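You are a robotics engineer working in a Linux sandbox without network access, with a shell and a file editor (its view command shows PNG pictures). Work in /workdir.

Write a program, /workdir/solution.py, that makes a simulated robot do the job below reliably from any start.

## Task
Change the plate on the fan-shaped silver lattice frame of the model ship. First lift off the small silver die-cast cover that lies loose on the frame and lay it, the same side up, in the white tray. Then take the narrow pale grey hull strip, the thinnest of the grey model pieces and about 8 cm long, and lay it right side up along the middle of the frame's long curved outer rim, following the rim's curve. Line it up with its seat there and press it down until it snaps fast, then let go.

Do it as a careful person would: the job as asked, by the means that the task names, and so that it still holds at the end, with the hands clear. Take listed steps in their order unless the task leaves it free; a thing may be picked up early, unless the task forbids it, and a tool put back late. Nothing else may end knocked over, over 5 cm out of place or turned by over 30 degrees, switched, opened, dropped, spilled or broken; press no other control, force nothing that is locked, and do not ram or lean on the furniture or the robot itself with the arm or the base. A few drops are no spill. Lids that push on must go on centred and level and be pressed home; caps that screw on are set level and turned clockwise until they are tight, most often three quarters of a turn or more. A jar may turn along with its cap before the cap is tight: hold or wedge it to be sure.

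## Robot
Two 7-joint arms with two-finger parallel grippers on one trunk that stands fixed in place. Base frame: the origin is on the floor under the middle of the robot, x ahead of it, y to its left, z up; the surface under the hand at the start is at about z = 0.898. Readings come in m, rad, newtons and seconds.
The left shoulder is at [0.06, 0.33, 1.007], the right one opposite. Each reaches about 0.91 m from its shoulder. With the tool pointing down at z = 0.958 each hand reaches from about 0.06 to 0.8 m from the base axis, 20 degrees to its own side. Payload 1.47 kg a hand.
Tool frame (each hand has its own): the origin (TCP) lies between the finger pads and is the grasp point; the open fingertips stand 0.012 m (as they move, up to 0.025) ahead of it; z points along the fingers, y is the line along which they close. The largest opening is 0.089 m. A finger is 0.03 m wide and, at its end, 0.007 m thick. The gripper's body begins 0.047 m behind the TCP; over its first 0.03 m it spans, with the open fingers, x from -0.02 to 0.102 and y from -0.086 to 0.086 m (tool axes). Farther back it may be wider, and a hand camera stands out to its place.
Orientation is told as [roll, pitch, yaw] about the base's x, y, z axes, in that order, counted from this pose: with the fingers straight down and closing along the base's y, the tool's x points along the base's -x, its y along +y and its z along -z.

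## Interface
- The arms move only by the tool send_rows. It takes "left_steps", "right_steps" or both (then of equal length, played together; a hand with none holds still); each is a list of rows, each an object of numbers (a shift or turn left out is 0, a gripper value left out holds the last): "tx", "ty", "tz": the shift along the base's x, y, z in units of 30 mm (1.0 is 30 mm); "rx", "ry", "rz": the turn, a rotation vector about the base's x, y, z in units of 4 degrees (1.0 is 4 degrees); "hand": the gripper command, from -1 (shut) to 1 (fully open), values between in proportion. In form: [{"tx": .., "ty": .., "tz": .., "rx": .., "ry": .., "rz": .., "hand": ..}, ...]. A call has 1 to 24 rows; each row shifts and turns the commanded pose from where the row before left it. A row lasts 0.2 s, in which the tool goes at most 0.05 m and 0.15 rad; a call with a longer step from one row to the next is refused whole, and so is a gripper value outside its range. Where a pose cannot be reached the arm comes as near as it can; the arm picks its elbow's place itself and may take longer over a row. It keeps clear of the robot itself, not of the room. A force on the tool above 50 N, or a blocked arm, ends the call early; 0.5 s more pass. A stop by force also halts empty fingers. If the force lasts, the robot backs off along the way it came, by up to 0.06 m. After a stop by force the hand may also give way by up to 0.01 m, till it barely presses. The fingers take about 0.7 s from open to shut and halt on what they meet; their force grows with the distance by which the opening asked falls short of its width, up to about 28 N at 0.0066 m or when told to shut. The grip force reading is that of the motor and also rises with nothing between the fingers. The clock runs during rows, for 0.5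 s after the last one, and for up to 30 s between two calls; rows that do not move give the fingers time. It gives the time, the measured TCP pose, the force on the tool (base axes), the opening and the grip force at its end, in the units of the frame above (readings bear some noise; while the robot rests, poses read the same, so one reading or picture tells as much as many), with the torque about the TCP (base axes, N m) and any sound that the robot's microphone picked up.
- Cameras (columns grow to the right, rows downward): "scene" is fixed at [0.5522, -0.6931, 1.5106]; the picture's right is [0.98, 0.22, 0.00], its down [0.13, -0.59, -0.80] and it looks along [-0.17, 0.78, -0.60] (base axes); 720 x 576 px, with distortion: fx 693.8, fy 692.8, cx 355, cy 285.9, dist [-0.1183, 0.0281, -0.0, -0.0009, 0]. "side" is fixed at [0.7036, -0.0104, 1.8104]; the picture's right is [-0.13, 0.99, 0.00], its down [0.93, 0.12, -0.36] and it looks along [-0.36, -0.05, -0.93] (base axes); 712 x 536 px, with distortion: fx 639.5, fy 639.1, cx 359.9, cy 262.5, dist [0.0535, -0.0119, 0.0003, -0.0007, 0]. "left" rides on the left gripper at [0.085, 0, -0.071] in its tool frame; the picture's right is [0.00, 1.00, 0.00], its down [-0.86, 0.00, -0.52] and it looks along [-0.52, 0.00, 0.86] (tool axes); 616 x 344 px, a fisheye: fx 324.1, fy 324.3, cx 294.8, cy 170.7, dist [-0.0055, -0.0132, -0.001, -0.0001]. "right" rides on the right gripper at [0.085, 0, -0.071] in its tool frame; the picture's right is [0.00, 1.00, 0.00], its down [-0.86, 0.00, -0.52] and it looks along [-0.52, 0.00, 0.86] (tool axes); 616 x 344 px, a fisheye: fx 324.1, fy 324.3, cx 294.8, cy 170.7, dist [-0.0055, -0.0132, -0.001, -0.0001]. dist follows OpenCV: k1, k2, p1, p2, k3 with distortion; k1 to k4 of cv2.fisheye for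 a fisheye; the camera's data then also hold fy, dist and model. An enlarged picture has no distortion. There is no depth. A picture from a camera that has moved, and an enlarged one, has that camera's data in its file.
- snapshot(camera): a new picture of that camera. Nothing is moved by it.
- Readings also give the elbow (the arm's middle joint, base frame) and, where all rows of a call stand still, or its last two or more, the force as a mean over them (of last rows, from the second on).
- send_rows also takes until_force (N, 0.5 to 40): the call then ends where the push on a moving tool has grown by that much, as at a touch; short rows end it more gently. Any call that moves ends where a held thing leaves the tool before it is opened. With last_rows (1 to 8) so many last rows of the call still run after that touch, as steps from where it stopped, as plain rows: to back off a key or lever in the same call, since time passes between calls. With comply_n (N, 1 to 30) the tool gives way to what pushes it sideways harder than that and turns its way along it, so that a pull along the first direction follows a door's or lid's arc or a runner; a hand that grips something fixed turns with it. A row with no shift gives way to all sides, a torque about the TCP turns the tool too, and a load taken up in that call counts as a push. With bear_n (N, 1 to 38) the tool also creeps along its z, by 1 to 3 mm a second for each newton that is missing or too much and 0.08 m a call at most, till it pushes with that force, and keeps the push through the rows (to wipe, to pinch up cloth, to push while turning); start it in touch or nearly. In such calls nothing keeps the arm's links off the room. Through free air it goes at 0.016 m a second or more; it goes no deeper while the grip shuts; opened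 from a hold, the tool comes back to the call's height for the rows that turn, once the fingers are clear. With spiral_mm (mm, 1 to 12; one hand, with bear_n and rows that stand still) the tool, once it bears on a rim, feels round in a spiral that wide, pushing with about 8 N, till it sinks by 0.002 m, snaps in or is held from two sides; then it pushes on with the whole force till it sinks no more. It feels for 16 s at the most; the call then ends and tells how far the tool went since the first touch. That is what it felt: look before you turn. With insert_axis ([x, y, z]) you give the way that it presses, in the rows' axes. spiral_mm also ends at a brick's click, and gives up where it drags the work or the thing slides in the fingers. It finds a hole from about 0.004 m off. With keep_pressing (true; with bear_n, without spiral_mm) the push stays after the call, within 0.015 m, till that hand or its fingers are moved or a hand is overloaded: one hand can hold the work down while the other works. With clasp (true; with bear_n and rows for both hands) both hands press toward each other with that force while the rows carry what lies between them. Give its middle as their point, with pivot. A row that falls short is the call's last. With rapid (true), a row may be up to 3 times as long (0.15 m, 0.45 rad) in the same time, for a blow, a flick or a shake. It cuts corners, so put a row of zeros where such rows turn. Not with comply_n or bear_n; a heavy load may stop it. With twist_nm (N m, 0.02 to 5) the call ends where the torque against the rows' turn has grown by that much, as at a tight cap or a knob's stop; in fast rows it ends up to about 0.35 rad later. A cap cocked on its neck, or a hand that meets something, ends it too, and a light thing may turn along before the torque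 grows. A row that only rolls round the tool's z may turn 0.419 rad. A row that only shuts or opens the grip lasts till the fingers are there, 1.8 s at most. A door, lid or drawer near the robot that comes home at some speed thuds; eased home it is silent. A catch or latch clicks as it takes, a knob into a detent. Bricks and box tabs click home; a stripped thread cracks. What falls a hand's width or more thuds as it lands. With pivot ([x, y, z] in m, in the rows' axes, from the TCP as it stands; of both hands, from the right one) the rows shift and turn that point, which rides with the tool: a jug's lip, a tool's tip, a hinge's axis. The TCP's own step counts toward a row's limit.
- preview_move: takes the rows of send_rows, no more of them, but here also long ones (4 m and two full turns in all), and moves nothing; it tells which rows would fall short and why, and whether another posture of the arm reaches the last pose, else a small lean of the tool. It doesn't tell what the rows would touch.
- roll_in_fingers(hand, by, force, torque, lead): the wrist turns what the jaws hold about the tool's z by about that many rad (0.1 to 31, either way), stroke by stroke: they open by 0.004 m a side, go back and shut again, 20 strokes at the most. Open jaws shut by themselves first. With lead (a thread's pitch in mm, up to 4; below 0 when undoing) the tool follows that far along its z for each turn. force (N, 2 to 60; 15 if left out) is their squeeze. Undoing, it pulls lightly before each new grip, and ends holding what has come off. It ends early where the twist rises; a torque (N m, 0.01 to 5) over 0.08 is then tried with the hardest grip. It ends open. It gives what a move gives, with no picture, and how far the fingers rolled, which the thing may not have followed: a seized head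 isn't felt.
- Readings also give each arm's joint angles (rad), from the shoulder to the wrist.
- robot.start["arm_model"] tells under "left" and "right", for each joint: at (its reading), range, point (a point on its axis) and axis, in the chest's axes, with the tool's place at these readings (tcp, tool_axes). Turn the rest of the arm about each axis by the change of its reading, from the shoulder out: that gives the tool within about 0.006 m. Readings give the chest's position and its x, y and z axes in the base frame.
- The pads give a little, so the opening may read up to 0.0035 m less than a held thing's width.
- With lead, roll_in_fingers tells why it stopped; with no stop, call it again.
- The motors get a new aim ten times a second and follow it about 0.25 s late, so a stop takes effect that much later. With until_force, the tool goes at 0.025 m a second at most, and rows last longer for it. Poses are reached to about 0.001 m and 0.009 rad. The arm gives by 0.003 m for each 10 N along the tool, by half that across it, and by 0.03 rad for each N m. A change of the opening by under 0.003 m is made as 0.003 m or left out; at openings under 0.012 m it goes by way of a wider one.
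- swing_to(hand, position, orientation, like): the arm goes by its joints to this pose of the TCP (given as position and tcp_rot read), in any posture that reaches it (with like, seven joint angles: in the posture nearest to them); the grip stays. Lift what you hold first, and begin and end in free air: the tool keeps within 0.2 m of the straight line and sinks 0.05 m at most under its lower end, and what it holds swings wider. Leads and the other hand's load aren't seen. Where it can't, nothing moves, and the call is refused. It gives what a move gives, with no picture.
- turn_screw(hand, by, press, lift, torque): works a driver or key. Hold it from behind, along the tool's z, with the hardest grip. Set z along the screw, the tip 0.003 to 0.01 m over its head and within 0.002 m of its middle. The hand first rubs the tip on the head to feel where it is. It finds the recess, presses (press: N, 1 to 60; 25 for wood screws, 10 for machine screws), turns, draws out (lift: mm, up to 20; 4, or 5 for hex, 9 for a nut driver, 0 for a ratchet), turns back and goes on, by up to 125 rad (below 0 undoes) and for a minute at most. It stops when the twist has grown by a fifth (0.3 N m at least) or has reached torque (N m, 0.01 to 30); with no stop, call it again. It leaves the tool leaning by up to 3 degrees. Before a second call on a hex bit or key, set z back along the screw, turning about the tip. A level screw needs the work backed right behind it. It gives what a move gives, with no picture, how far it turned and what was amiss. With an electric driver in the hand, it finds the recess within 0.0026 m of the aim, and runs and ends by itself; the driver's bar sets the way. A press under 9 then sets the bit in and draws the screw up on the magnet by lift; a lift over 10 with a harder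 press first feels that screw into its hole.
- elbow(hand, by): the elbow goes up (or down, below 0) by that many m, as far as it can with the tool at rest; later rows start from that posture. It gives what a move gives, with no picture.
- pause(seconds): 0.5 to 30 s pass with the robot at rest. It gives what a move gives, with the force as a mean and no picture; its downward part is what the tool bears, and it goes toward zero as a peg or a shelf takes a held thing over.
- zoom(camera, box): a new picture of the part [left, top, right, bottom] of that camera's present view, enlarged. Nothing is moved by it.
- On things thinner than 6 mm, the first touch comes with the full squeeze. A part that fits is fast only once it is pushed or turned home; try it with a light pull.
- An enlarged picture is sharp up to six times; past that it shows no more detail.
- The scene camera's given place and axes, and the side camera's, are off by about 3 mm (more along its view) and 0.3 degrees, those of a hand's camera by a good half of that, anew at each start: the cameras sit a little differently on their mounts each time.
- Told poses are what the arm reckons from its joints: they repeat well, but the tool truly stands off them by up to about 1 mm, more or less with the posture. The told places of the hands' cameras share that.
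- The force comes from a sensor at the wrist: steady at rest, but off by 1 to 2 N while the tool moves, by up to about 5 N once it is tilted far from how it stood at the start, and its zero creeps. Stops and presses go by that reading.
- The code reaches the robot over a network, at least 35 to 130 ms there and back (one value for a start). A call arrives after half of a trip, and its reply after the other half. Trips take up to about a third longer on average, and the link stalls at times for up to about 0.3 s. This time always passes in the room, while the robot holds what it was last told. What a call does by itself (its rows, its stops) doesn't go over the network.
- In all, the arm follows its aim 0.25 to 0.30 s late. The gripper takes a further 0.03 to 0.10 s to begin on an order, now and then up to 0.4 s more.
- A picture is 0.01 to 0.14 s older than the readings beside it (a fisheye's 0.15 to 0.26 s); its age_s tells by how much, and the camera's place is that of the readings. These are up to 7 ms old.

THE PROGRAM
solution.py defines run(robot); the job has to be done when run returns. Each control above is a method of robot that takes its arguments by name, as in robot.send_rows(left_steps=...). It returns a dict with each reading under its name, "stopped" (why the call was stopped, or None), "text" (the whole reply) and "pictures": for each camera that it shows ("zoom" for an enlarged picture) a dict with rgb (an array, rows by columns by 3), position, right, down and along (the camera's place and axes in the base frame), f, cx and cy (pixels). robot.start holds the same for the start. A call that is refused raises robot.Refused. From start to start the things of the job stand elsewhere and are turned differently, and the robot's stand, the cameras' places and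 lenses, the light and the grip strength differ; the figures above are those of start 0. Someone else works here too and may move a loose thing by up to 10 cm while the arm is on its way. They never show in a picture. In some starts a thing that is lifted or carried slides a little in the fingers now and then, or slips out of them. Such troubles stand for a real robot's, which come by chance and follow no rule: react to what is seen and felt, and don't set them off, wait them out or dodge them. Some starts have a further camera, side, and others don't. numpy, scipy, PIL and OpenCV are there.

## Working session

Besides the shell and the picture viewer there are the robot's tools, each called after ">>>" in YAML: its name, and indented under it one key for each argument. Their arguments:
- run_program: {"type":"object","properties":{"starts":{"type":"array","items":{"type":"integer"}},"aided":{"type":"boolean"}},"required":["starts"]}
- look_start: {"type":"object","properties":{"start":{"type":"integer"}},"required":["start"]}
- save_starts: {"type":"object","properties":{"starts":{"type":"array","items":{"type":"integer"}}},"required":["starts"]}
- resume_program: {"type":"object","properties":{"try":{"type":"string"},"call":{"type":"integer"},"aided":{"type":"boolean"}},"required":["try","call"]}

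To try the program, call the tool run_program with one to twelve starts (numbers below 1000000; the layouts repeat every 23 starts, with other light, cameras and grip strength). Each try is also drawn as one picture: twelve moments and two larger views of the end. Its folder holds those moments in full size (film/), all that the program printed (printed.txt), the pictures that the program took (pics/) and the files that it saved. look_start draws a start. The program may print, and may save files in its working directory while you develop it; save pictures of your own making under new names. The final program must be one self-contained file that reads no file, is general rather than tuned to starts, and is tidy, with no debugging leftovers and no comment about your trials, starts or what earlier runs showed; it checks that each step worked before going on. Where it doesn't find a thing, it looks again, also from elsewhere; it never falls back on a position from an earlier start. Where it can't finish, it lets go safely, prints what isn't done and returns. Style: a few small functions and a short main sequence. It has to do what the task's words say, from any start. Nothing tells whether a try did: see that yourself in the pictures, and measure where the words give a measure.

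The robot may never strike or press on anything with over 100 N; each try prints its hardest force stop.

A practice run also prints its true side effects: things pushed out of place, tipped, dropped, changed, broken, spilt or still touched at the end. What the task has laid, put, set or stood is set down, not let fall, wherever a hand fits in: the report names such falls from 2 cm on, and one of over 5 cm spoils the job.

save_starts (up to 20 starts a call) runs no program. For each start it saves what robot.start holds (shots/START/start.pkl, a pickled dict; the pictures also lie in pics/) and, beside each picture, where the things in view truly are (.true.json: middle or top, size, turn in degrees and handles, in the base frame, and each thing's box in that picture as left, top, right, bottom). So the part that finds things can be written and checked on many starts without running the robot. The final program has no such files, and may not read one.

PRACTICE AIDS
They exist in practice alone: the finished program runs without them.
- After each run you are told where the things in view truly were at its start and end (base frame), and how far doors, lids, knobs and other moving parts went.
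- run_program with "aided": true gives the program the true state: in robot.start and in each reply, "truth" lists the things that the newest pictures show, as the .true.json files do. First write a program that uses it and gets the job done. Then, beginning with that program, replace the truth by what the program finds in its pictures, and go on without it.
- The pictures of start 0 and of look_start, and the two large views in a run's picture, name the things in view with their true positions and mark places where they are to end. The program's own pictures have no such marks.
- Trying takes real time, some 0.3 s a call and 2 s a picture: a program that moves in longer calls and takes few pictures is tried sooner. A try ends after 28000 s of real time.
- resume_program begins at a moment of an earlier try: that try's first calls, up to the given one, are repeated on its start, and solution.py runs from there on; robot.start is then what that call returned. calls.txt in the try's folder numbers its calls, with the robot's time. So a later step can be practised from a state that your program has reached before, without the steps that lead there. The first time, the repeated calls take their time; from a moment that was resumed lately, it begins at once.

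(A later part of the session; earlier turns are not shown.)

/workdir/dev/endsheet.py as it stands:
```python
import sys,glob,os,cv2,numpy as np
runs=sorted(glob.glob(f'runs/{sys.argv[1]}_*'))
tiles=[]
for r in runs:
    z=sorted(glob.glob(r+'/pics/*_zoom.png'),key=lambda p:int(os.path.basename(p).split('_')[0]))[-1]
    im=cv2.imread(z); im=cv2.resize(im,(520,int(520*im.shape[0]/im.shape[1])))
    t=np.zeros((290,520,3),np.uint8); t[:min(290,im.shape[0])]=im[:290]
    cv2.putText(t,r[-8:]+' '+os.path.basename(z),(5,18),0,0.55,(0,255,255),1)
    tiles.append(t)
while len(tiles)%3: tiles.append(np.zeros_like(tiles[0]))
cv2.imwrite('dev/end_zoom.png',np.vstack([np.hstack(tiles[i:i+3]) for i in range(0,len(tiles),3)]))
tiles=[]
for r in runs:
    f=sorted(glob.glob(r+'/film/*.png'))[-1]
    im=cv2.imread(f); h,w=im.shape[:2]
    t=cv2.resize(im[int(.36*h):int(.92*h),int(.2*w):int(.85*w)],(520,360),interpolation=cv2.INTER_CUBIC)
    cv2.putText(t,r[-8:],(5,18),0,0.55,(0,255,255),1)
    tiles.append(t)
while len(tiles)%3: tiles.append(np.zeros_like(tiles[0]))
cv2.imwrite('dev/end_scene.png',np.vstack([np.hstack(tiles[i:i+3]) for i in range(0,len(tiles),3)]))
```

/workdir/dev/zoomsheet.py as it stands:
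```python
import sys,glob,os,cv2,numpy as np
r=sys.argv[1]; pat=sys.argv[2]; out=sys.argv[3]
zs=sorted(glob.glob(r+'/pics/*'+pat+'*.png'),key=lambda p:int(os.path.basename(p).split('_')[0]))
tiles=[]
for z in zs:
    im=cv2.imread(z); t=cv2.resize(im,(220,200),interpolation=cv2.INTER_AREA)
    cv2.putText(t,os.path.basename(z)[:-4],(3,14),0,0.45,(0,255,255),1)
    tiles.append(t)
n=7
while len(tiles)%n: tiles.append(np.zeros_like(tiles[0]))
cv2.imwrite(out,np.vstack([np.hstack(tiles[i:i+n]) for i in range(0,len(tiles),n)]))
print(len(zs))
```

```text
truly, parts that move: tweezers leg turns from 0 (shut) to 5 (open) degrees: -0 at the start, -0 to -0 on the way, -0 at the end; nipper handle turns from 0 (shut) to 16 (open) degrees: -0 at the start, -0 to -0 on the way, -0 at the end; starboard frame screw turns from 0 (shut) to 3240 (open) degrees: -0 at the start, -0 to -0 on the way, 0 at the end; port frame screw turns from 0 (shut) to 3240 (open) degrees: -0 at the start, -0 to -0 on the way, 0 at the end; remote number 6 key slides from 0 (shut) to 1 (open) mm: -0 at the start, -0 to -0 on the way, -0 at the end; remote number 3 key slides from 0 (shut) to 1 (open) mm: -0 at the start, -0 to -0 on the way, -0 at the end; remote channel down key slides from 0 (shut) to 1 (open) mm: -0 at the start, -0 to -0 on the way, -0 at the end; torch button slides from 0 (shut) to 2 (open) mm: -0 at the start, -0 to -0 on the way, -0 at the end

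start 319: the program ran to its end; ended at 131 s after 91 calls; force stops 0; side effects: none; picture: runs/099_start319/film.png
truly, at the start (base frame, m): die-cast hull cover middle [0.421, 0.003, 0.912], turned -90.0 degrees; parts tray top [0.67, 0.0, 0.903], turned -90.0 degrees; metal ship frame middle [0.39, 0.004, 0.903], turned -90.0 degrees; starboard frame screw middle [0.309, -0.04, 0.913], turned to -0.0 degrees (shut 0.0, open 3240.0); port frame screw middle [0.309, 0.048, 0.913], turned to -0.0 degrees (shut 0.0, open 3240.0); narrow hull strip middle [0.399, 0.198, 0.899], turned -90.0 degrees; strip of black tape middle [0.599, -0.161, 0.9], turned -90.0 degrees; nipper handle middle [0.661, -0.177, 0.904], turned to -0.0 degrees (shut 0.0, open 16.0); computer mouse middle [0.661, -0.287, 0.918], turned -78.0 degrees; parts tray middle [0.67, 0.0, 0.91], turned -90.0 degrees; sprue nippers middle [0.707, -0.18, 0.904], turned -106.0 degrees; window insert middle [0.649, -0.352, 0.901], turned -19.0 degrees; tweezers middle [0.646, 0.13, 0.905], turned -21.0 degrees; tweezers leg middle [0.641, 0.138, 0.905], turned to -0.0 degrees (shut 0.0, open 5.0); window insert middle [0.659, -0.353, 0.901], turned -7.0 degrees; model holder stand middle [0.61, -0.442, 0.93], turned -90.0 degrees
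truly, at the end (base frame, m): die-cast hull cover middle [0.666, 0.003, 0.909], turned -92.0 degrees; parts tray top [0.67, 0.0, 0.903], turned -90.0 degrees; metal ship frame middle [0.39, 0.005, 0.903], turned -90.0 degrees; model holder stand middle [0.61, -0.442, 0.93], turned -90.0 degrees; pipette middle [0.593, 0.508, 0.905], turned 8.0 degrees; bridge deck middle [0.398, 0.713, 0.907], turned -90.0 degrees; black pigment tub middle [0.584, -0.589, 0.922], turned -90.0 degrees; cable clip middle [0.607, 0.405, 0.906], turned -62.0 degrees; white charging plug middle [0.576, 0.569, 0.9], turned 180.0 degrees; work light key middle [0.623, 0.543, 0.936], slid to -0.0 (shut 0.0, open 0.001); mixing cup middle [0.631, 0.491, 0.92], turned -50.0 degrees; hand drill grip middle [0.647, -0.441, 0.914], turned -86.0 degrees; pocket work light middle [0.643, 0.538, 0.915], turned -90.0 degrees; lamp remote key middle [0.663, 0.444, 0.922], slid to -0.0 (shut 0.0, open 0.001); work light dimmer key middle [0.667, 0.544, 0.936], slid to -0.0 (shut 0.0, open 0.001); lamp remote middle [0.664, 0.439, 0.91], turned -99.0 degrees
truly, parts that move: starboard frame screw turns from 0 (shut) to 3240 (open) degrees: -0 at the start, -0 to -0 on the way, 0 at the end; port frame screw turns from 0 (shut) to 3240 (open) degrees: -0 at the start, -0 to -0 on the way, 0 at the end; nipper handle turns from 0 (shut) to 16 (open) degrees: -0 at the start, -0 to -0 on the way, -0 at the end; tweezers leg turns from 0 (shut) to 5 (open) degrees: -0 at the start, -0 to -0 on the way, -0 at the end; work light key slides from 0 (shut) to 1 (open) mm: -0 at the start, -0 to -0 on the way, -0 at the end; remote number 9 key slides from 0 (shut) to 1 (open) mm: -0 at the start, -0 to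 -0 on the way, -0 at the end; remote number 6 key slides from 0 (shut) to 1 (open) mm: -0 at the start, -0 to -0 on the way, -0 at the end; remote number 8 key slides from 0 (shut) to 1 (open) mm: -0 at the start, -0 to -0 on the way, -0 at the end

start 320: the program ran to its end; ended at 123 s after 85 calls; force stops 0; side effects: none; picture: runs/099_start320/film.png
truly, at the start (base frame, m): die-cast hull cover middle [0.471, -0.208, 0.912], turned -90.0 degrees; parts tray top [0.72, -0.05, 0.903], turned -90.0 degrees; metal ship frame middle [0.44, -0.207, 0.903], turned -90.0 degrees; narrow hull strip middle [0.449, 0.148, 0.899], turned -90.0 degrees; tweezers middle [0.696, 0.08, 0.905], turned -21.0 degrees; tweezers leg middle [0.691, 0.088, 0.905], turned to -0.0 degrees (shut 0.0, open 5.0); strip of black tape middle [0.649, -0.211, 0.9], turned -90.0 degrees; phone middle [0.695, 0.243, 0.906], turned -96.0 degrees; cable clip middle [0.657, 0.355, 0.906], turned -62.0 degrees; remote number 9 key middle [0.751, 0.16, 0.917], slid to -0.0 (shut 0.0, open 0.001); remote number 8 key middle [0.754, 0.17, 0.917], slid to -0.0 (shut 0.0, open 0.001); parts tray middle [0.72, -0.05, 0.91], turned -90.0 degrees; remote number 7 key middle [0.757, 0.181, 0.917], slid to -0.0 (shut 0.0, open 0.001); remote number 6 key middle [0.761, 0.157, 0.917], slid to -0.0 (shut 0.0, open 0.001); measuring cup middle [0.764, 0.11, 0.916], turned -90.0 degrees; remote number 5 key middle [0.764, 0.167, 0.917], slid to -0.0 (shut 0.0, open 0.001)
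truly, at the end (base frame, m): die-cast hull cover middle [0.715, -0.047, 0.909], turned -92.0 degrees; parts tray top [0.72, -0.05, 0.903], turned -90.0 degrees; metal ship frame middle [0.44, -0.207, 0.903], turned -90.0 degrees; bridge deck middle [0.448, 0.663, 0.907], turned -90.0 degrees; model holder stand middle [0.66, -0.492, 0.93], turned -90.0 degrees; narrow hull strip middle [0.526, -0.209, 0.909], turned -90.0 degrees; pipette middle [0.643, 0.458, 0.905], turned 8.0 degrees; white charging plug middle [0.627, 0.519, 0.9], turned 180.0 degrees; work light key middle [0.673, 0.493, 0.936], slid to -0.0 (shut 0.0, open 0.001); cable clip middle [0.657, 0.355, 0.906], turned -62.0 degrees; mixing cup middle [0.681, 0.44, 0.92], turned -50.0 degrees; black pigment tub middle [0.634, -0.639, 0.922], turned -90.0 degrees; water bottle cap middle [0.45, 0.86, 1.051], turned -90.0 degrees; pocket work light middle [0.693, 0.488, 0.915], turned -90.0 degrees; hand drill grip middle [0.697, -0.491, 0.914], turned -86.0 degrees
truly, parts that move: tweezers leg turns from 0 (shut) to 5 (open) degrees: -0 at the start, -0 to -0 on the way, -0 at the end; remote number 9 key slides from 0 (shut) to 1 (open) mm: -0 at the start, -0 to -0 on the way, -0 at the end; remote number 8 key slides from 0 (shut) to 1 (open) mm: -0 at the start, -0 to -0 on the way, -0 at the end; remote number 7 key slides from 0 (shut) to 1 (open) mm: -0 at the start, -0 to -0 on the way, -0 at the end; remote number 6 key slides from 0 (shut) to 1 (open) mm: -0 at the start, -0 to -0 on the way, -0 at the end; remote number 5 key slides from 0 (shut) to 1 (open) mm: -0 at the start, -0 to -0 on the way, -0 at the end; work light key slides from 0 (shut) to 1 (open) mm: -0 at the start,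 -0 to -0 on the way, -0 at the end; nipper handle turns from 0 (shut) to 16 (open) degrees: -0 at the start, -0 to -0 on the way, -0 at the end

start 321: the program ran to its end; ended at 108 s after 79 calls; force stops 0; side effects: none; picture: runs/099_start321/film.png
truly, at the start (base frame, m): die-cast hull cover middle [0.471, -0.208, 0.912], turned -90.0 degrees; parts tray top [0.72, -0.05, 0.903], turned -90.0 degrees; metal ship frame middle [0.44, -0.207, 0.903], turned -90.0 degrees; narrow hull strip middle [0.449, 0.148, 0.899], turned -90.0 degrees; starboard frame screw middle [0.359, -0.251, 0.913], turned to -0.0 degrees (shut 0.0, open 3240.0); port frame screw middle [0.359, -0.163, 0.913], turned to -0.0 degrees (shut 0.0, open 3240.0); tweezers middle [0.696, 0.08, 0.905], turned -21.0 degrees; tweezers leg middle [0.691, 0.088, 0.905], turned to -0.0 degrees (shut 0.0, open 5.0); strip of black tape middle [0.649, -0.211, 0.9], turned -90.0 degrees; phone middle [0.695, 0.243, 0.906], turned -96.0 degrees; parts tray middle [0.72, -0.05, 0.91], turned -90.0 degrees; remote number 9 key middle [0.751, 0.16, 0.917], slid to -0.0 (shut 0.0, open 0.001); remote number 8 key middle [0.754, 0.17, 0.917], slid to -0.0 (shut 0.0, open 0.001); measuring cup middle [0.764, 0.11, 0.916], turned -90.0 degrees; remote number 6 key middle [0.761, 0.157, 0.917], slid to -0.0 (shut 0.0, open 0.001); remote number 7 key middle [0.757, 0.181, 0.917], slid to -0.0 (shut 0.0, open 0.001)
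truly, at the end (base frame, m): die-cast hull cover middle [0.716, -0.051, 0.909], turned -92.0 degrees; parts tray top [0.72, -0.05, 0.903], turned -90.0 degrees; metal ship frame middle [0.44, -0.207, 0.903], turned -90.0 degrees; bridge deck middle [0.448, 0.663, 0.907], turned -90.0 degrees; model holder stand middle [0.66, -0.492, 0.93], turned -90.0 degrees; narrow hull strip middle [0.526, -0.209, 0.909], turned -90.0 degrees; pipette middle [0.643, 0.458, 0.905], turned 8.0 degrees; white charging plug middle [0.627, 0.519, 0.9], turned 180.0 degrees; work light key middle [0.673, 0.493, 0.936], slid to -0.0 (shut 0.0, open 0.001); cable clip middle [0.657, 0.355, 0.906], turned -62.0 degrees; mixing cup middle [0.681, 0.44, 0.92], turned -50.0 degrees; black pigment tub middle [0.634, -0.639, 0.922], turned -90.0 degrees; water bottle cap middle [0.45, 0.86, 1.051], turned -90.0 degrees; pocket work light middle [0.693, 0.488, 0.915], turned -90.0 degrees; hand drill grip middle [0.697, -0.491, 0.914], turned -86.0 degrees
truly, parts that move: starboard frame screw turns from 0 (shut) to 3240 (open) degrees: -0 at the start, -0 to -0 on the way, 0 at the end; port frame screw turns from 0 (shut) to 3240 (open) degrees: -0 at the start, -0 to -0 on the way, 0 at the end; tweezers leg turns from 0 (shut) to 5 (open) degrees: -0 at the start, -0 to -0 on the way, -0 at the end; remote number 9 key slides from 0 (shut) to 1 (open) mm: -0 at the start, -0 to -0 on the way, -0 at the end; remote number 8 key slides from 0 (shut) to 1 (open) mm: -0 at the start, -0 to -0 on the way, -0 at the end; remote number 6 key slides from 0 (shut) to 1 (open) mm: -0 at the start, -0 to -0 on the way, -0 at the end; remote number 7 key slides from 0 (shut) to 1 (open) mm: -0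 at the start, -0 to -0 on the way, -0 at the end; work light key slides from 0 (shut) to 1 (open) mm: -0 at the start, -0 to -0 on the way, -0 at the end

start 322: the program ran to its end; ended at 126 s after 87 calls; force stops 0; side effects: none; picture: runs/099_start322/film.png
truly, at the start (base frame, m): die-cast hull cover middle [0.451, -0.101, 0.912], turned -90.0 degrees; parts tray top [0.62, -0.05, 0.903], turned -90.0 degrees; metal ship frame middle [0.42, -0.1, 0.903], turned -90.0 degrees; narrow hull strip middle [0.349, 0.148, 0.899], turned -90.0 degrees; starboard frame screw middle [0.339, -0.144, 0.913], turned to -0.0 degrees (shut 0.0, open 3240.0); strip of black tape middle [0.549, -0.211, 0.9], turned -90.0 degrees; tweezers middle [0.596, 0.08, 0.905], turned -21.0 degrees; tweezers leg middle [0.591, 0.088, 0.905], turned to -0.0 degrees (shut 0.0, open 5.0); phone middle [0.595, 0.243, 0.906], turned -96.0 degrees; remote number 9 key middle [0.651, 0.16, 0.917], slid to -0.0 (shut 0.0, open 0.001); remote number 8 key middle [0.654, 0.17, 0.917], slid to -0.0 (shut 0.0, open 0.001); nipper handle middle [0.611, -0.227, 0.904], turned to -0.0 degrees (shut 0.0, open 16.0); cable clip middle [0.557, 0.355, 0.906], turned -62.0 degrees; remote number 7 key middle [0.657, 0.181, 0.917], slid to -0.0 (shut 0.0, open 0.001); remote number 6 key middle [0.661, 0.157, 0.917], slid to -0.0 (shut 0.0, open 0.001); remote number 5 key middle [0.664, 0.167, 0.917], slid to -0.0 (shut 0.0, open 0.001)
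truly, at the end (base frame, m): die-cast hull cover middle [0.621, -0.044, 0.909], turned -93.0 degrees; parts tray top [0.62, -0.05, 0.903], turned -90.0 degrees; metal ship frame middle [0.42, -0.1, 0.903], turned -90.0 degrees; model holder stand middle [0.56, -0.492, 0.93], turned -90.0 degrees; pipette middle [0.543, 0.458, 0.905], turned 8.0 degrees; work light key middle [0.573, 0.493, 0.936], slid to -0.0 (shut 0.0, open 0.001); bridge deck middle [0.348, 0.663, 0.907], turned -90.0 degrees; white charging plug middle [0.527, 0.519, 0.9], turned 180.0 degrees; mixing cup middle [0.581, 0.44, 0.92], turned -50.0 degrees; cable clip middle [0.557, 0.355, 0.906], turned -62.0 degrees; pocket work light middle [0.593, 0.488, 0.915], turned -90.0 degrees; hand drill grip middle [0.597, -0.491, 0.914], turned -86.0 degrees; black pigment tub middle [0.534, -0.639, 0.922], turned -90.0 degrees; work light dimmer key middle [0.617, 0.493, 0.936], slid to -0.0 (shut 0.0, open 0.001); lamp remote key middle [0.613, 0.393, 0.922], slid to -0.0 (shut 0.0, open 0.001); pink sanding stick middle [0.601, -0.435, 0.902], turned -28.0 degrees
truly, parts that move: starboard frame screw turns from 0 (shut) to 3240 (open) degrees: -0 at the start, -0 to -0 on the way, 0 at the end; tweezers leg turns from 0 (shut) to 5 (open) degrees: -0 at the start, -0 to -0 on the way, -0 at the end; remote number 9 key slides from 0 (shut) to 1 (open) mm: -0 at the start, -0 to -0 on the way, -0 at the end; remote number 8 key slides from 0 (shut) to 1 (open) mm: -0 at the start, -0 to -0 on the way, -0 at the end; nipper handle turns from 0 (shut) to 16 (open) degrees: -0 at the start, -0 to -0 on the way, -0 at the end; remote number 7 key slides from 0 (shut) to 1 (open) mm: -0 at the start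, -0 to -0 on the way, -0 at the end; remote number 6 key slides from 0 (shut) to 1 (open) mm: -0 at the start, -0 to -0 on the way, -0 at the end; remote number 5 key slides from 0 (shut) to 1 (open) mm: -0 at the start, -0 to -0 on the way, -0 at the end

start 323: the program ran to its end; ended at 116 s after 80 calls; force stops 0; side effects: none; picture: runs/099_start323/film.png
truly, at the start (base frame, m): die-cast hull cover middle [0.513, -0.051, 0.912], turned -90.0 degrees; parts tray top [0.72, 0.0, 0.903], turned -90.0 degrees; metal ship frame middle [0.482, -0.05, 0.903], turned -90.0 degrees; narrow hull strip middle [0.449, 0.198, 0.899], turned -90.0 degrees; strip of black tape middle [0.649, -0.161, 0.9], turned -90.0 degrees; phone middle [0.695, 0.293, 0.906], turned -96.0 degrees; tweezers middle [0.696, 0.13, 0.905], turned -21.0 degrees; tweezers leg middle [0.691, 0.138, 0.905], turned to -0.0 degrees (shut 0.0, open 5.0); cable clip middle [0.657, 0.405, 0.906], turned -62.0 degrees; nipper handle middle [0.711, -0.177, 0.904], turned to -0.0 degrees (shut 0.0, open 16.0); computer mouse middle [0.711, -0.287, 0.918], turned -78.0 degrees; remote number 9 key middle [0.751, 0.21, 0.917], slid to -0.0 (shut 0.0, open 0.001); remote number 8 key middle [0.754, 0.22, 0.917], slid to -0.0 (shut 0.0, open 0.001); remote number 7 key middle [0.757, 0.231, 0.917], slid to -0.0 (shut 0.0, open 0.001); remote number 6 key middle [0.761, 0.207, 0.917], slid to -0.0 (shut 0.0, open 0.001); remote number 5 key middle [0.764, 0.217, 0.917], slid to -0.0 (shut 0.0, open 0.001)
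truly, at the end (base frame, m): die-cast hull cover middle [0.72, 0.0, 0.909], turned 90.0 degrees; parts tray top [0.72, 0.0, 0.903], turned -90.0 degrees; metal ship frame middle [0.482, -0.05, 0.903], turned -90.0 degrees; bridge deck middle [0.448, 0.713, 0.907], turned -90.0 degrees; model holder stand middle [0.66, -0.442, 0.93], turned -90.0 degrees; pipette middle [0.643, 0.508, 0.905], turned 8.0 degrees; black pigment tub middle [0.634, -0.589, 0.922], turned -90.0 degrees; white charging plug middle [0.627, 0.569, 0.9], turned 180.0 degrees; cable clip middle [0.657, 0.405, 0.906], turned -62.0 degrees; work light key middle [0.673, 0.543, 0.936], slid to -0.0 (shut 0.0, open 0.001); mixing cup middle [0.681, 0.49, 0.92], turned -50.0 degrees; starboard frame screw middle [0.401, -0.094, 0.913], turned to 0.0 degrees (shut 0.0, open 3240.0); hand drill grip middle [0.697, -0.441, 0.914], turned -86.0 degrees
truly, parts that move: tweezers leg turns from 0 (shut) to 5 (open) degrees: -0 at the start, -0 to -0 on the way, -0 at the end; nipper handle turns from 0 (shut) to 16 (open) degrees: -0 at the start, -0 to -0 on the way, -0 at the end; remote number 9 key slides from 0 (shut) to 1 (open) mm: -0 at the start, -0 to -0 on the way, -0 at the end; remote number 8 key slides from 0 (shut) to 1 (open) mm: -0 at the start, -0 to -0 on the way, -0 at the end; remote number 7 key slides from 0 (shut) to 1 (open) mm: -0 at the start, -0 to -0 on the way, -0 at the end; remote number 6 key slides from 0 (shut) to 1 (open) mm: -0 at the start, -0 to -0 on the way, -0 at the end; remote number 5 key slides from 0 (shut) to 1 (open) mm: -0 at the start, -0 to -0 on the way, -0 at the end; work light key slides from 0 (shut) to 1 (open) mm: -0 at the start, -0 to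 -0 on the way, -0 at the end
```

```bash
cd /workdir && for d in runs/099_*; do echo "$d printed: [$(head -3 $d/printed.txt)] zooms $(grep -c zoom $d/calls.txt) sends $(grep -c send_rows $d/calls.txt)"; done; python3 dev/endsheet.py 099; for s in 315 316 317; do python3 dev/zoomsheet.py runs/099_start$s zoom dev/z$s.png; done; python3 -c "
import cv2,numpy as np
cv2.imwrite('dev/zz.png',np.vstack([np.vstack([cv2.imread(f'dev/z{s}.png'),np.full((8,1540,3),255,np.uint8)]) for s in (315,316,317)]))"; md5sum solution.py runs/09[89]_*/solution.py | awk '{print $1}' | sort | uniq -c
```

```text
runs/099_start312 printed: [] zooms 5 sends 51
runs/099_start313 printed: [] zooms 5 sends 52
runs/099_start314 printed: [] zooms 5 sends 50
runs/099_start315 printed: [] zooms 4 sends 101
runs/099_start316 printed: [] zooms 23 sends 256
runs/099_start317 printed: [] zooms 5 sends 89
runs/099_start318 printed: [] zooms 5 sends 50
runs/099_start319 printed: [] zooms 17 sends 51
runs/099_start320 printed: [] zooms 5 sends 52
runs/099_start321 printed: [] zooms 5 sends 52
runs/099_start322 printed: [] zooms 5 sends 60
runs/099_start323 printed: [] zooms 5 sends 52
4
23
5
     25 0a5651f814d9de4180b2e8fe771ea130
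```

View /workdir/dev/end_zoom.png

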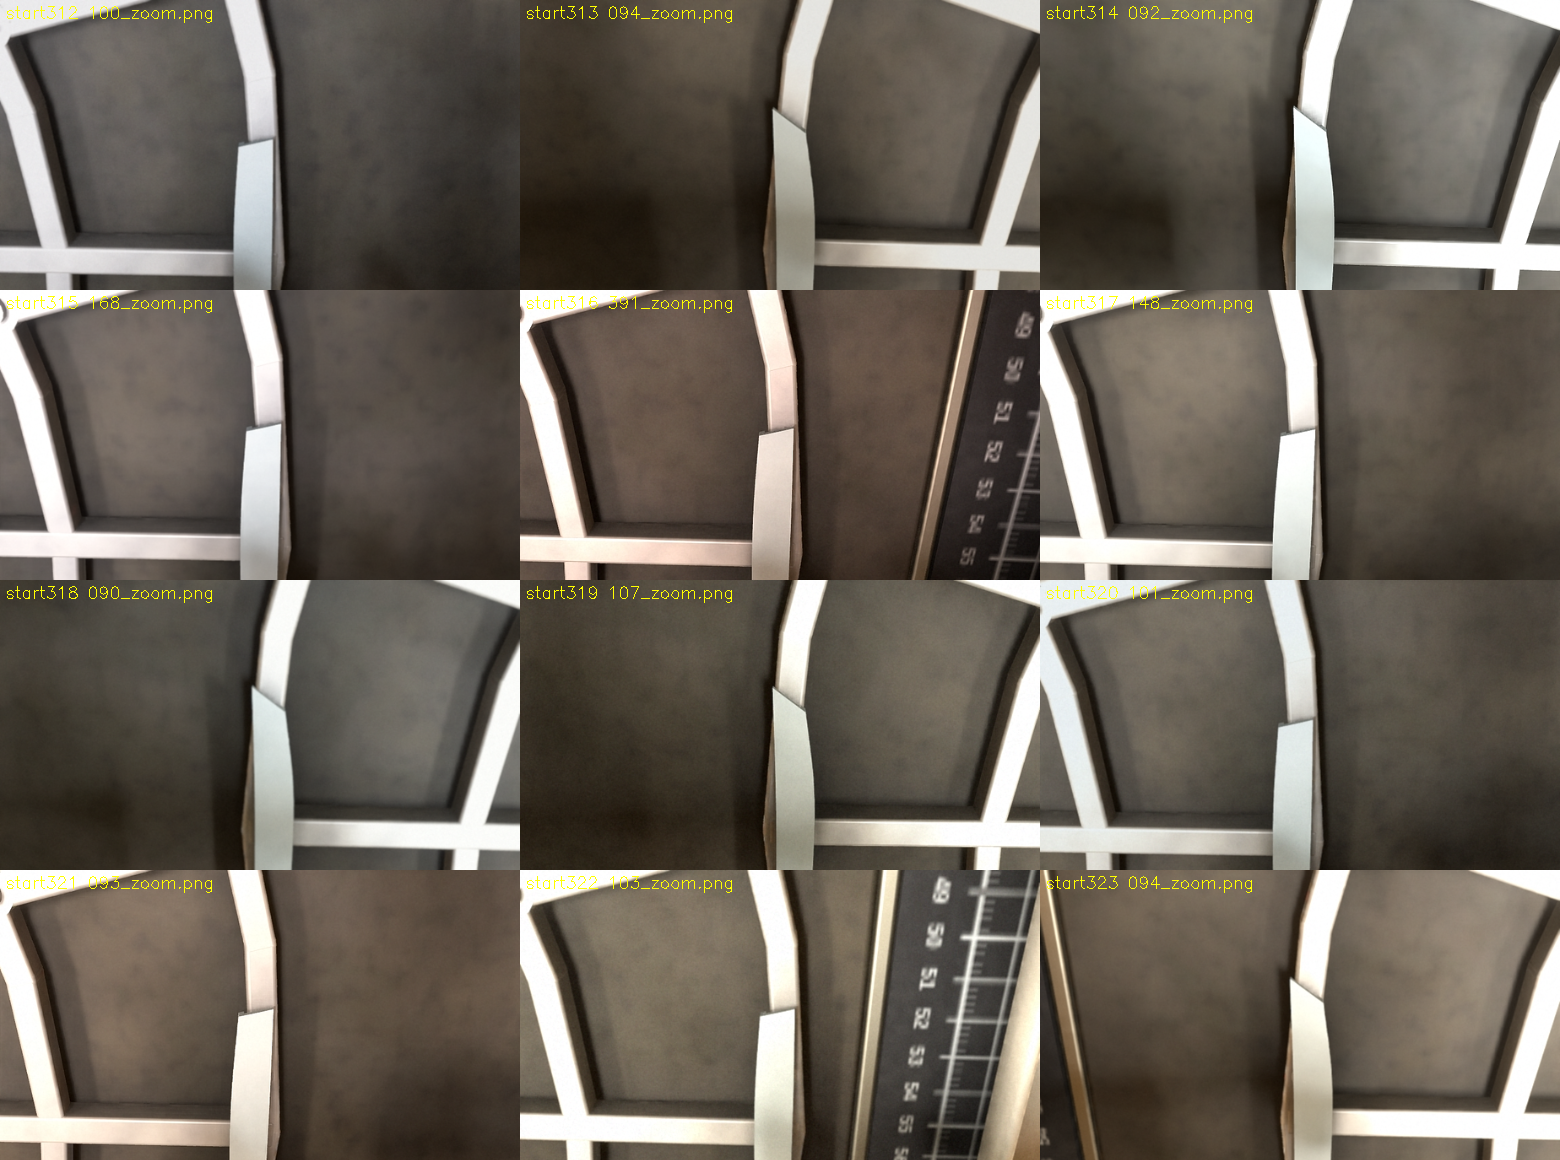

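View /workdir/dev/end_scene.png

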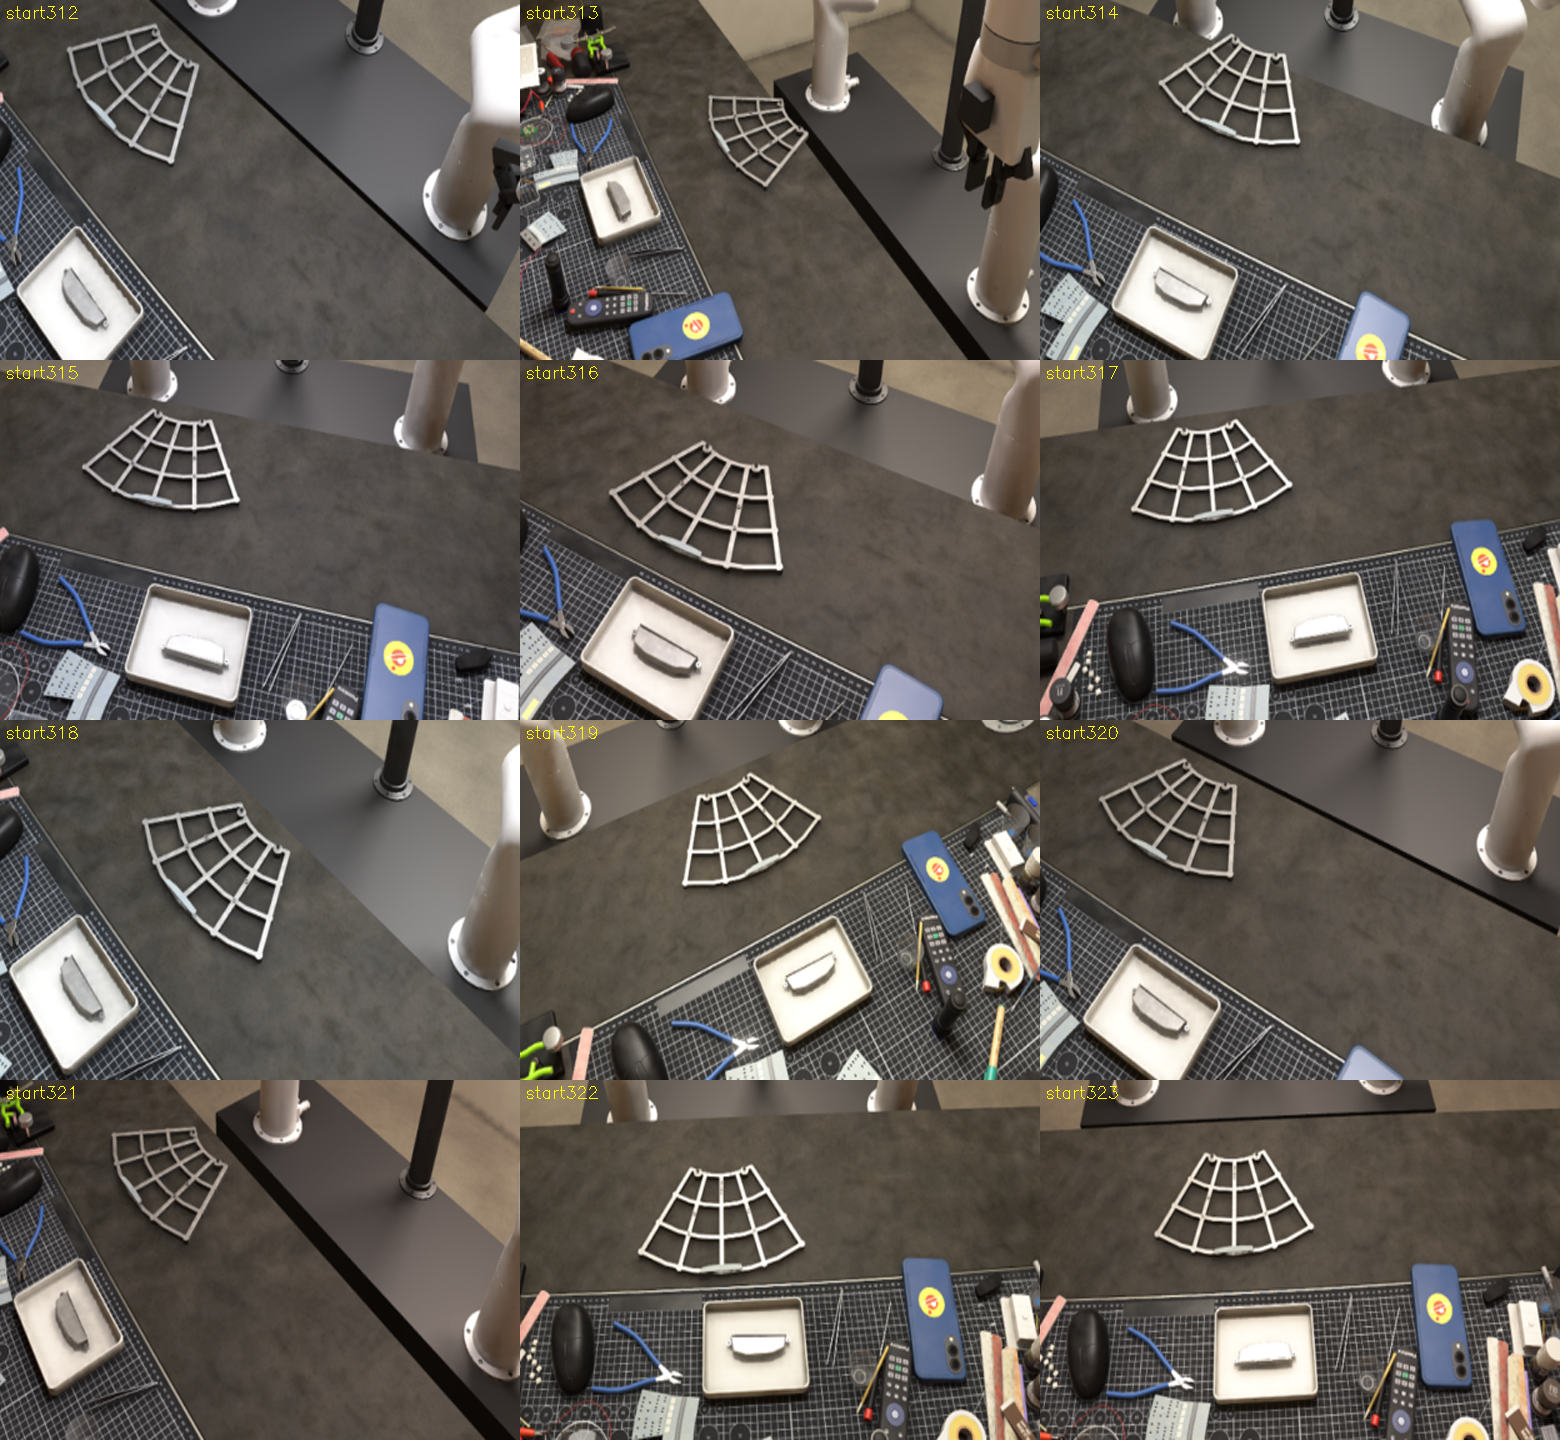

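View /workdir/dev/zz.png

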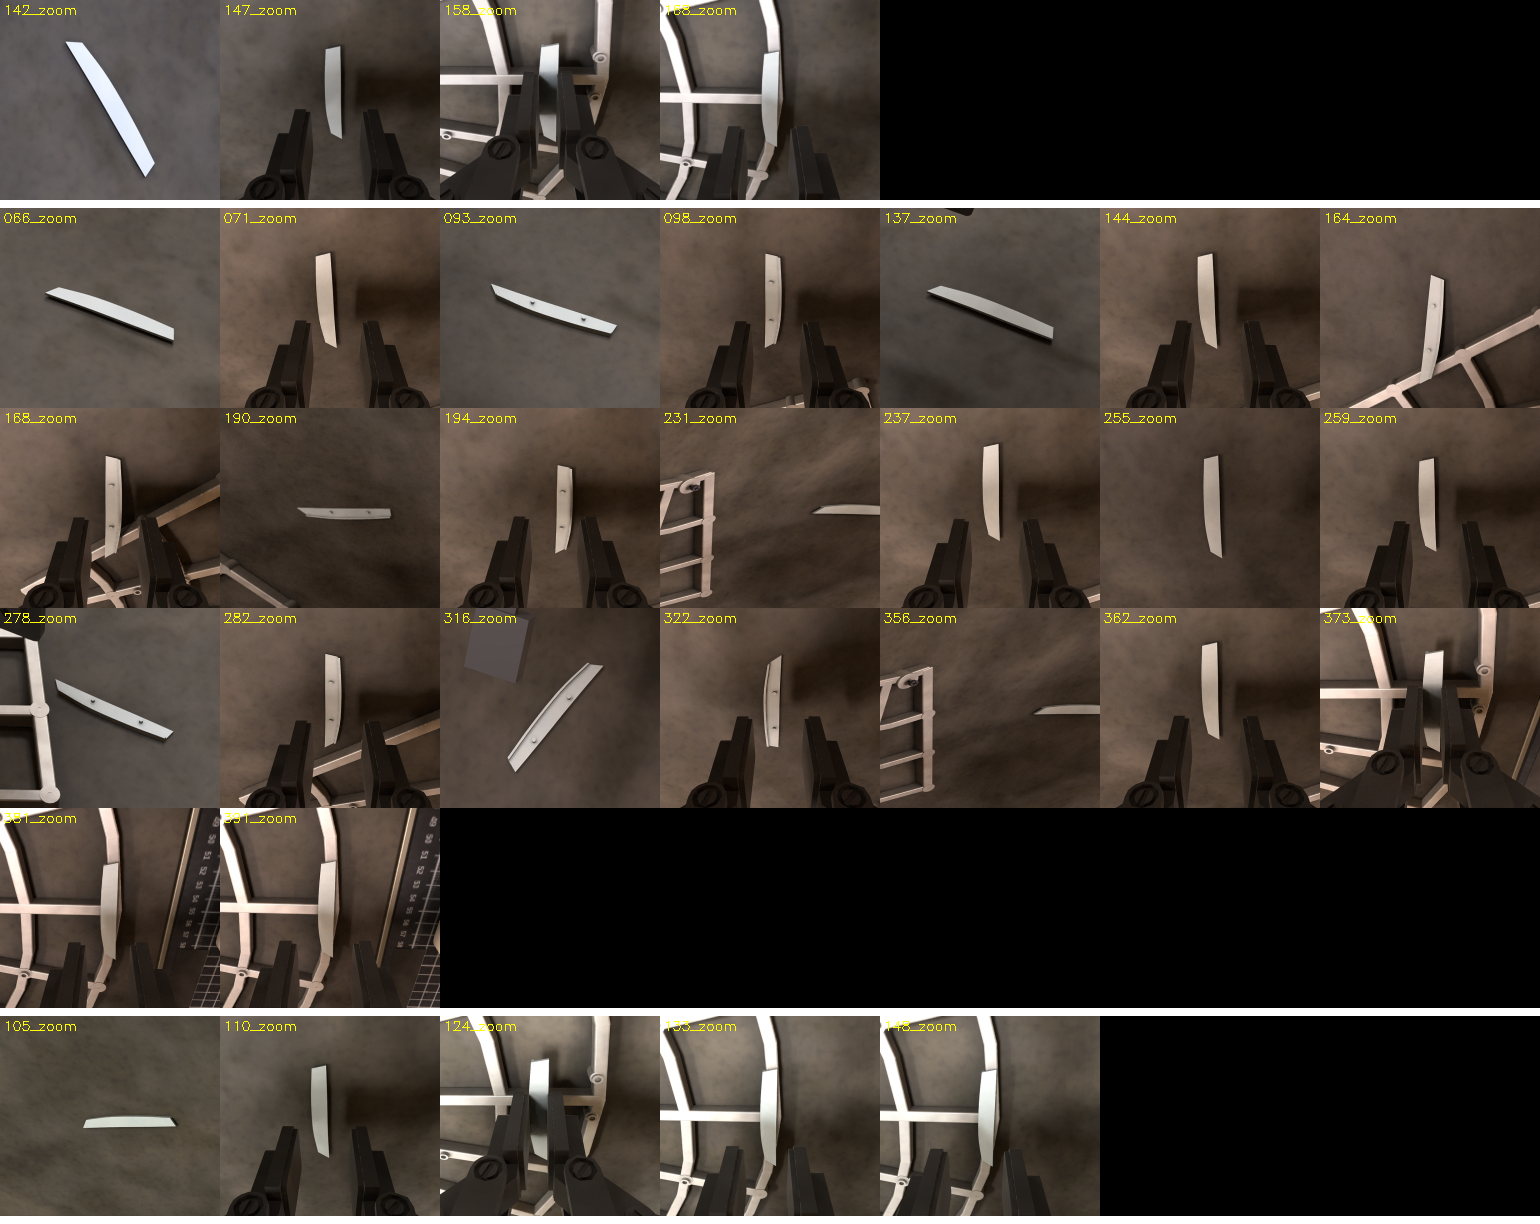

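```bash
cd /workdir && for d in runs/09[89]_*; do echo "$d sends before the first zoom: $(awk '/zoom/{exit} /send_rows/{n++} END{print n}' $d/calls.txt)"; done; python3 - <<'E'
import glob,os,cv2,numpy as np
rows=[]
for r in ('099_start315','099_start316','099_start317'):
    fs=sorted(glob.glob(f'runs/{r}/pics/*.png'),key=lambda p:int(os.path.basename(p).split('_')[0]))
    fz=next(i for i,f in enumerate(fs) if 'zoom' in f)
    side='right' if sum('right' in f for f in fs[:fz])>sum('left' in f for f in fs[:fz]) else 'left'
    tiles=[]
    for f in fs[:fz]:
        if side in f:
            t=cv2.resize(cv2.imread(f)[:,100:500],(256,220),interpolation=cv2.INTER_AREA)
            cv2.putText(t,r[-3:]+' '+os.path.basename(f)[:-4],(3,14),0,0.45,(0,255,255),1); tiles.append(t)
    while len(tiles)%6: tiles.append(np.zeros_like(tiles[0]))
    rows+= [np.hstack(tiles[i:i+6]) for i in range(0,len(tiles),6)]
cv2.imwrite('dev/cov.png',np.vstack(rows)); print(len(rows))
E
```

```text
runs/098_start300 sends before the first zoom: 25
runs/098_start301 sends before the first zoom: 23
runs/098_start302 sends before the first zoom: 24
runs/098_start303 sends before the first zoom: 24
runs/098_start304 sends before the first zoom: 24
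runs/098_start305 sends before the first zoom: 24
runs/098_start306 sends before the first zoom: 23
runs/098_start307 sends before the first zoom: 23
runs/098_start308 sends before the first zoom: 23
runs/098_start309 sends before the first zoom: 23
runs/098_start310 sends before the first zoom: 26
runs/098_start311 sends before the first zoom: 36
runs/099_start312 sends before the first zoom: 25
runs/099_start313 sends before the first zoom: 26
runs/099_start314 sends before the first zoom: 24
runs/099_start315 sends before the first zoom: 83
runs/099_start316 sends before the first zoom: 37
runs/099_start317 sends before the first zoom: 59
runs/099_start318 sends before the first zoom: 24
runs/099_start319 sends before the first zoom: 24
runs/099_start320 sends before the first zoom: 26
runs/099_start321 sends before the first zoom: 24
runs/099_start322 sends before the first zoom: 24
runs/099_start323 sends before the first zoom: 26
8
```

View /workdir/dev/cov.png

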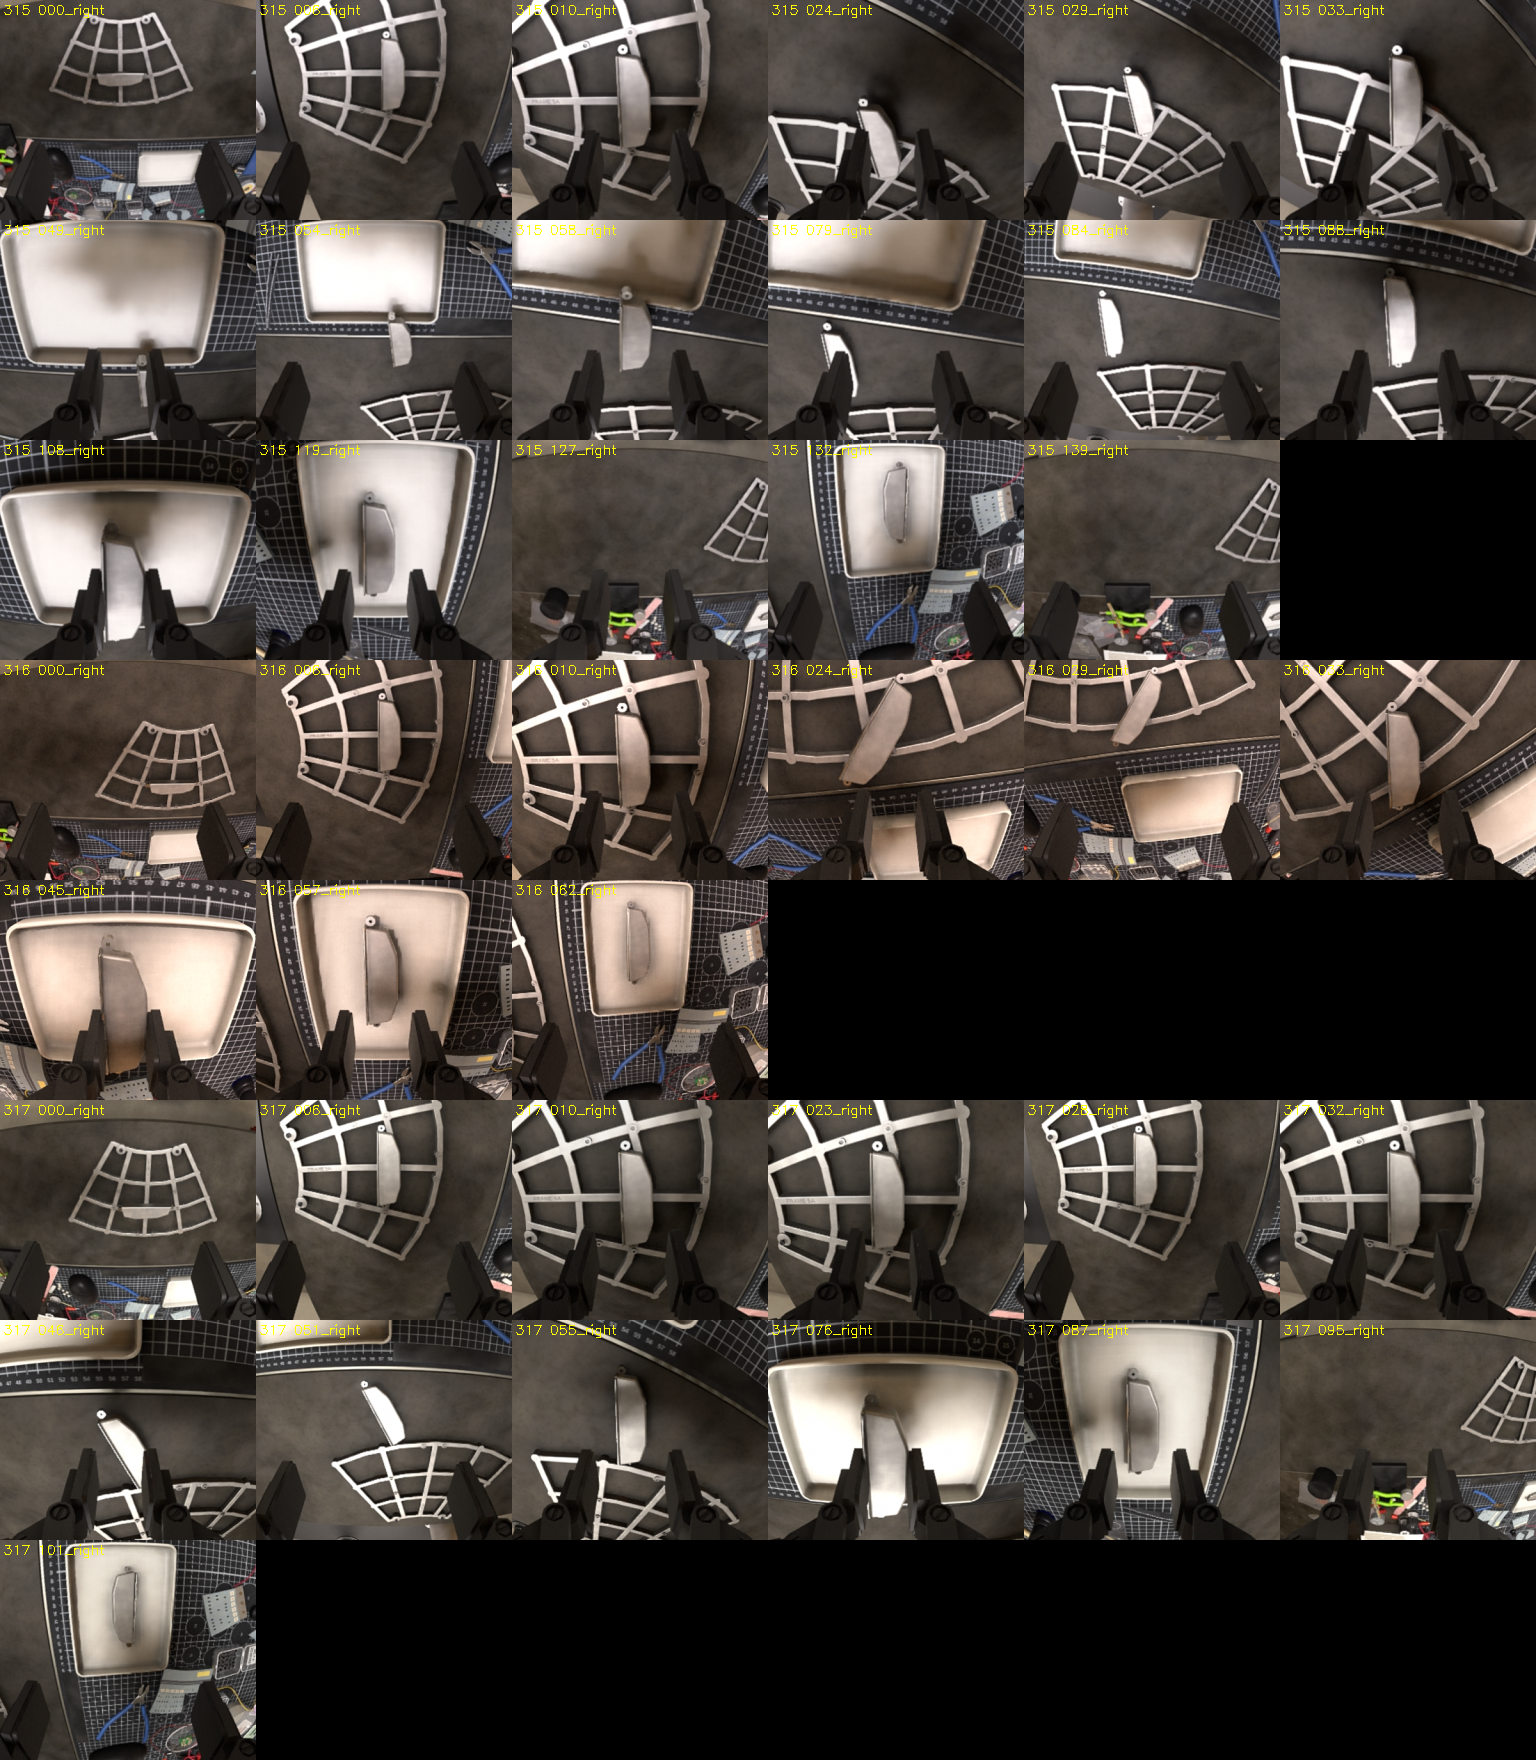

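```bash
cd /workdir && python3 - <<'E'
import glob,os,cv2,numpy as np
r='098_start311'
fs=sorted(glob.glob(f'runs/{r}/pics/*.png'),key=lambda p:int(os.path.basename(p).split('_')[0]))
fz=next(i for i,f in enumerate(fs) if 'zoom' in f)
tiles=[]
for f in fs[:fz]:
    if 'right' in f:
        t=cv2.resize(cv2.imread(f)[:,100:500],(256,220),interpolation=cv2.INTER_AREA)
        cv2.putText(t,os.path.basename(f)[:-4],(3,14),0,0.45,(0,255,255),1); tiles.append(t)
while len(tiles)%5: tiles.append(np.zeros_like(tiles[0]))
cv2.imwrite('dev/cov.png',np.vstack([np.hstack(tiles[i:i+5]) for i in range(0,len(tiles),5)]))
E
cmp solution.py runs/099_start323/solution.py && echo same; grep -n "^import\|^from\|print(" solution.py; tail -13 solution.py
```

```text
same
6:from contextlib import suppress
8:import cv2
9:import numpy as np
10:from scipy.ndimage import gaussian_filter1d, map_coordinates, maximum_filter
11:from scipy.spatial import KDTree
12:from scipy.spatial.transform import Rotation
918:        print(f"Not done: {' and '.join(name for _, name in steps)} ({trouble}).")


def run(robot):
    bench = Bench(robot)
    steps = [(move_cover, "laying the cover in the tray"), (mount_strip, "snapping the strip onto the rim")]
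    try:
        while steps:
            steps[0][0](bench)
            steps.pop(0)
    except (Unfinished, robot.Refused) as trouble:
        print(f"Not done: {' and '.join(name for _, name in steps)} ({trouble}).")
    for arm in bench.arms:
        arm.park()
```

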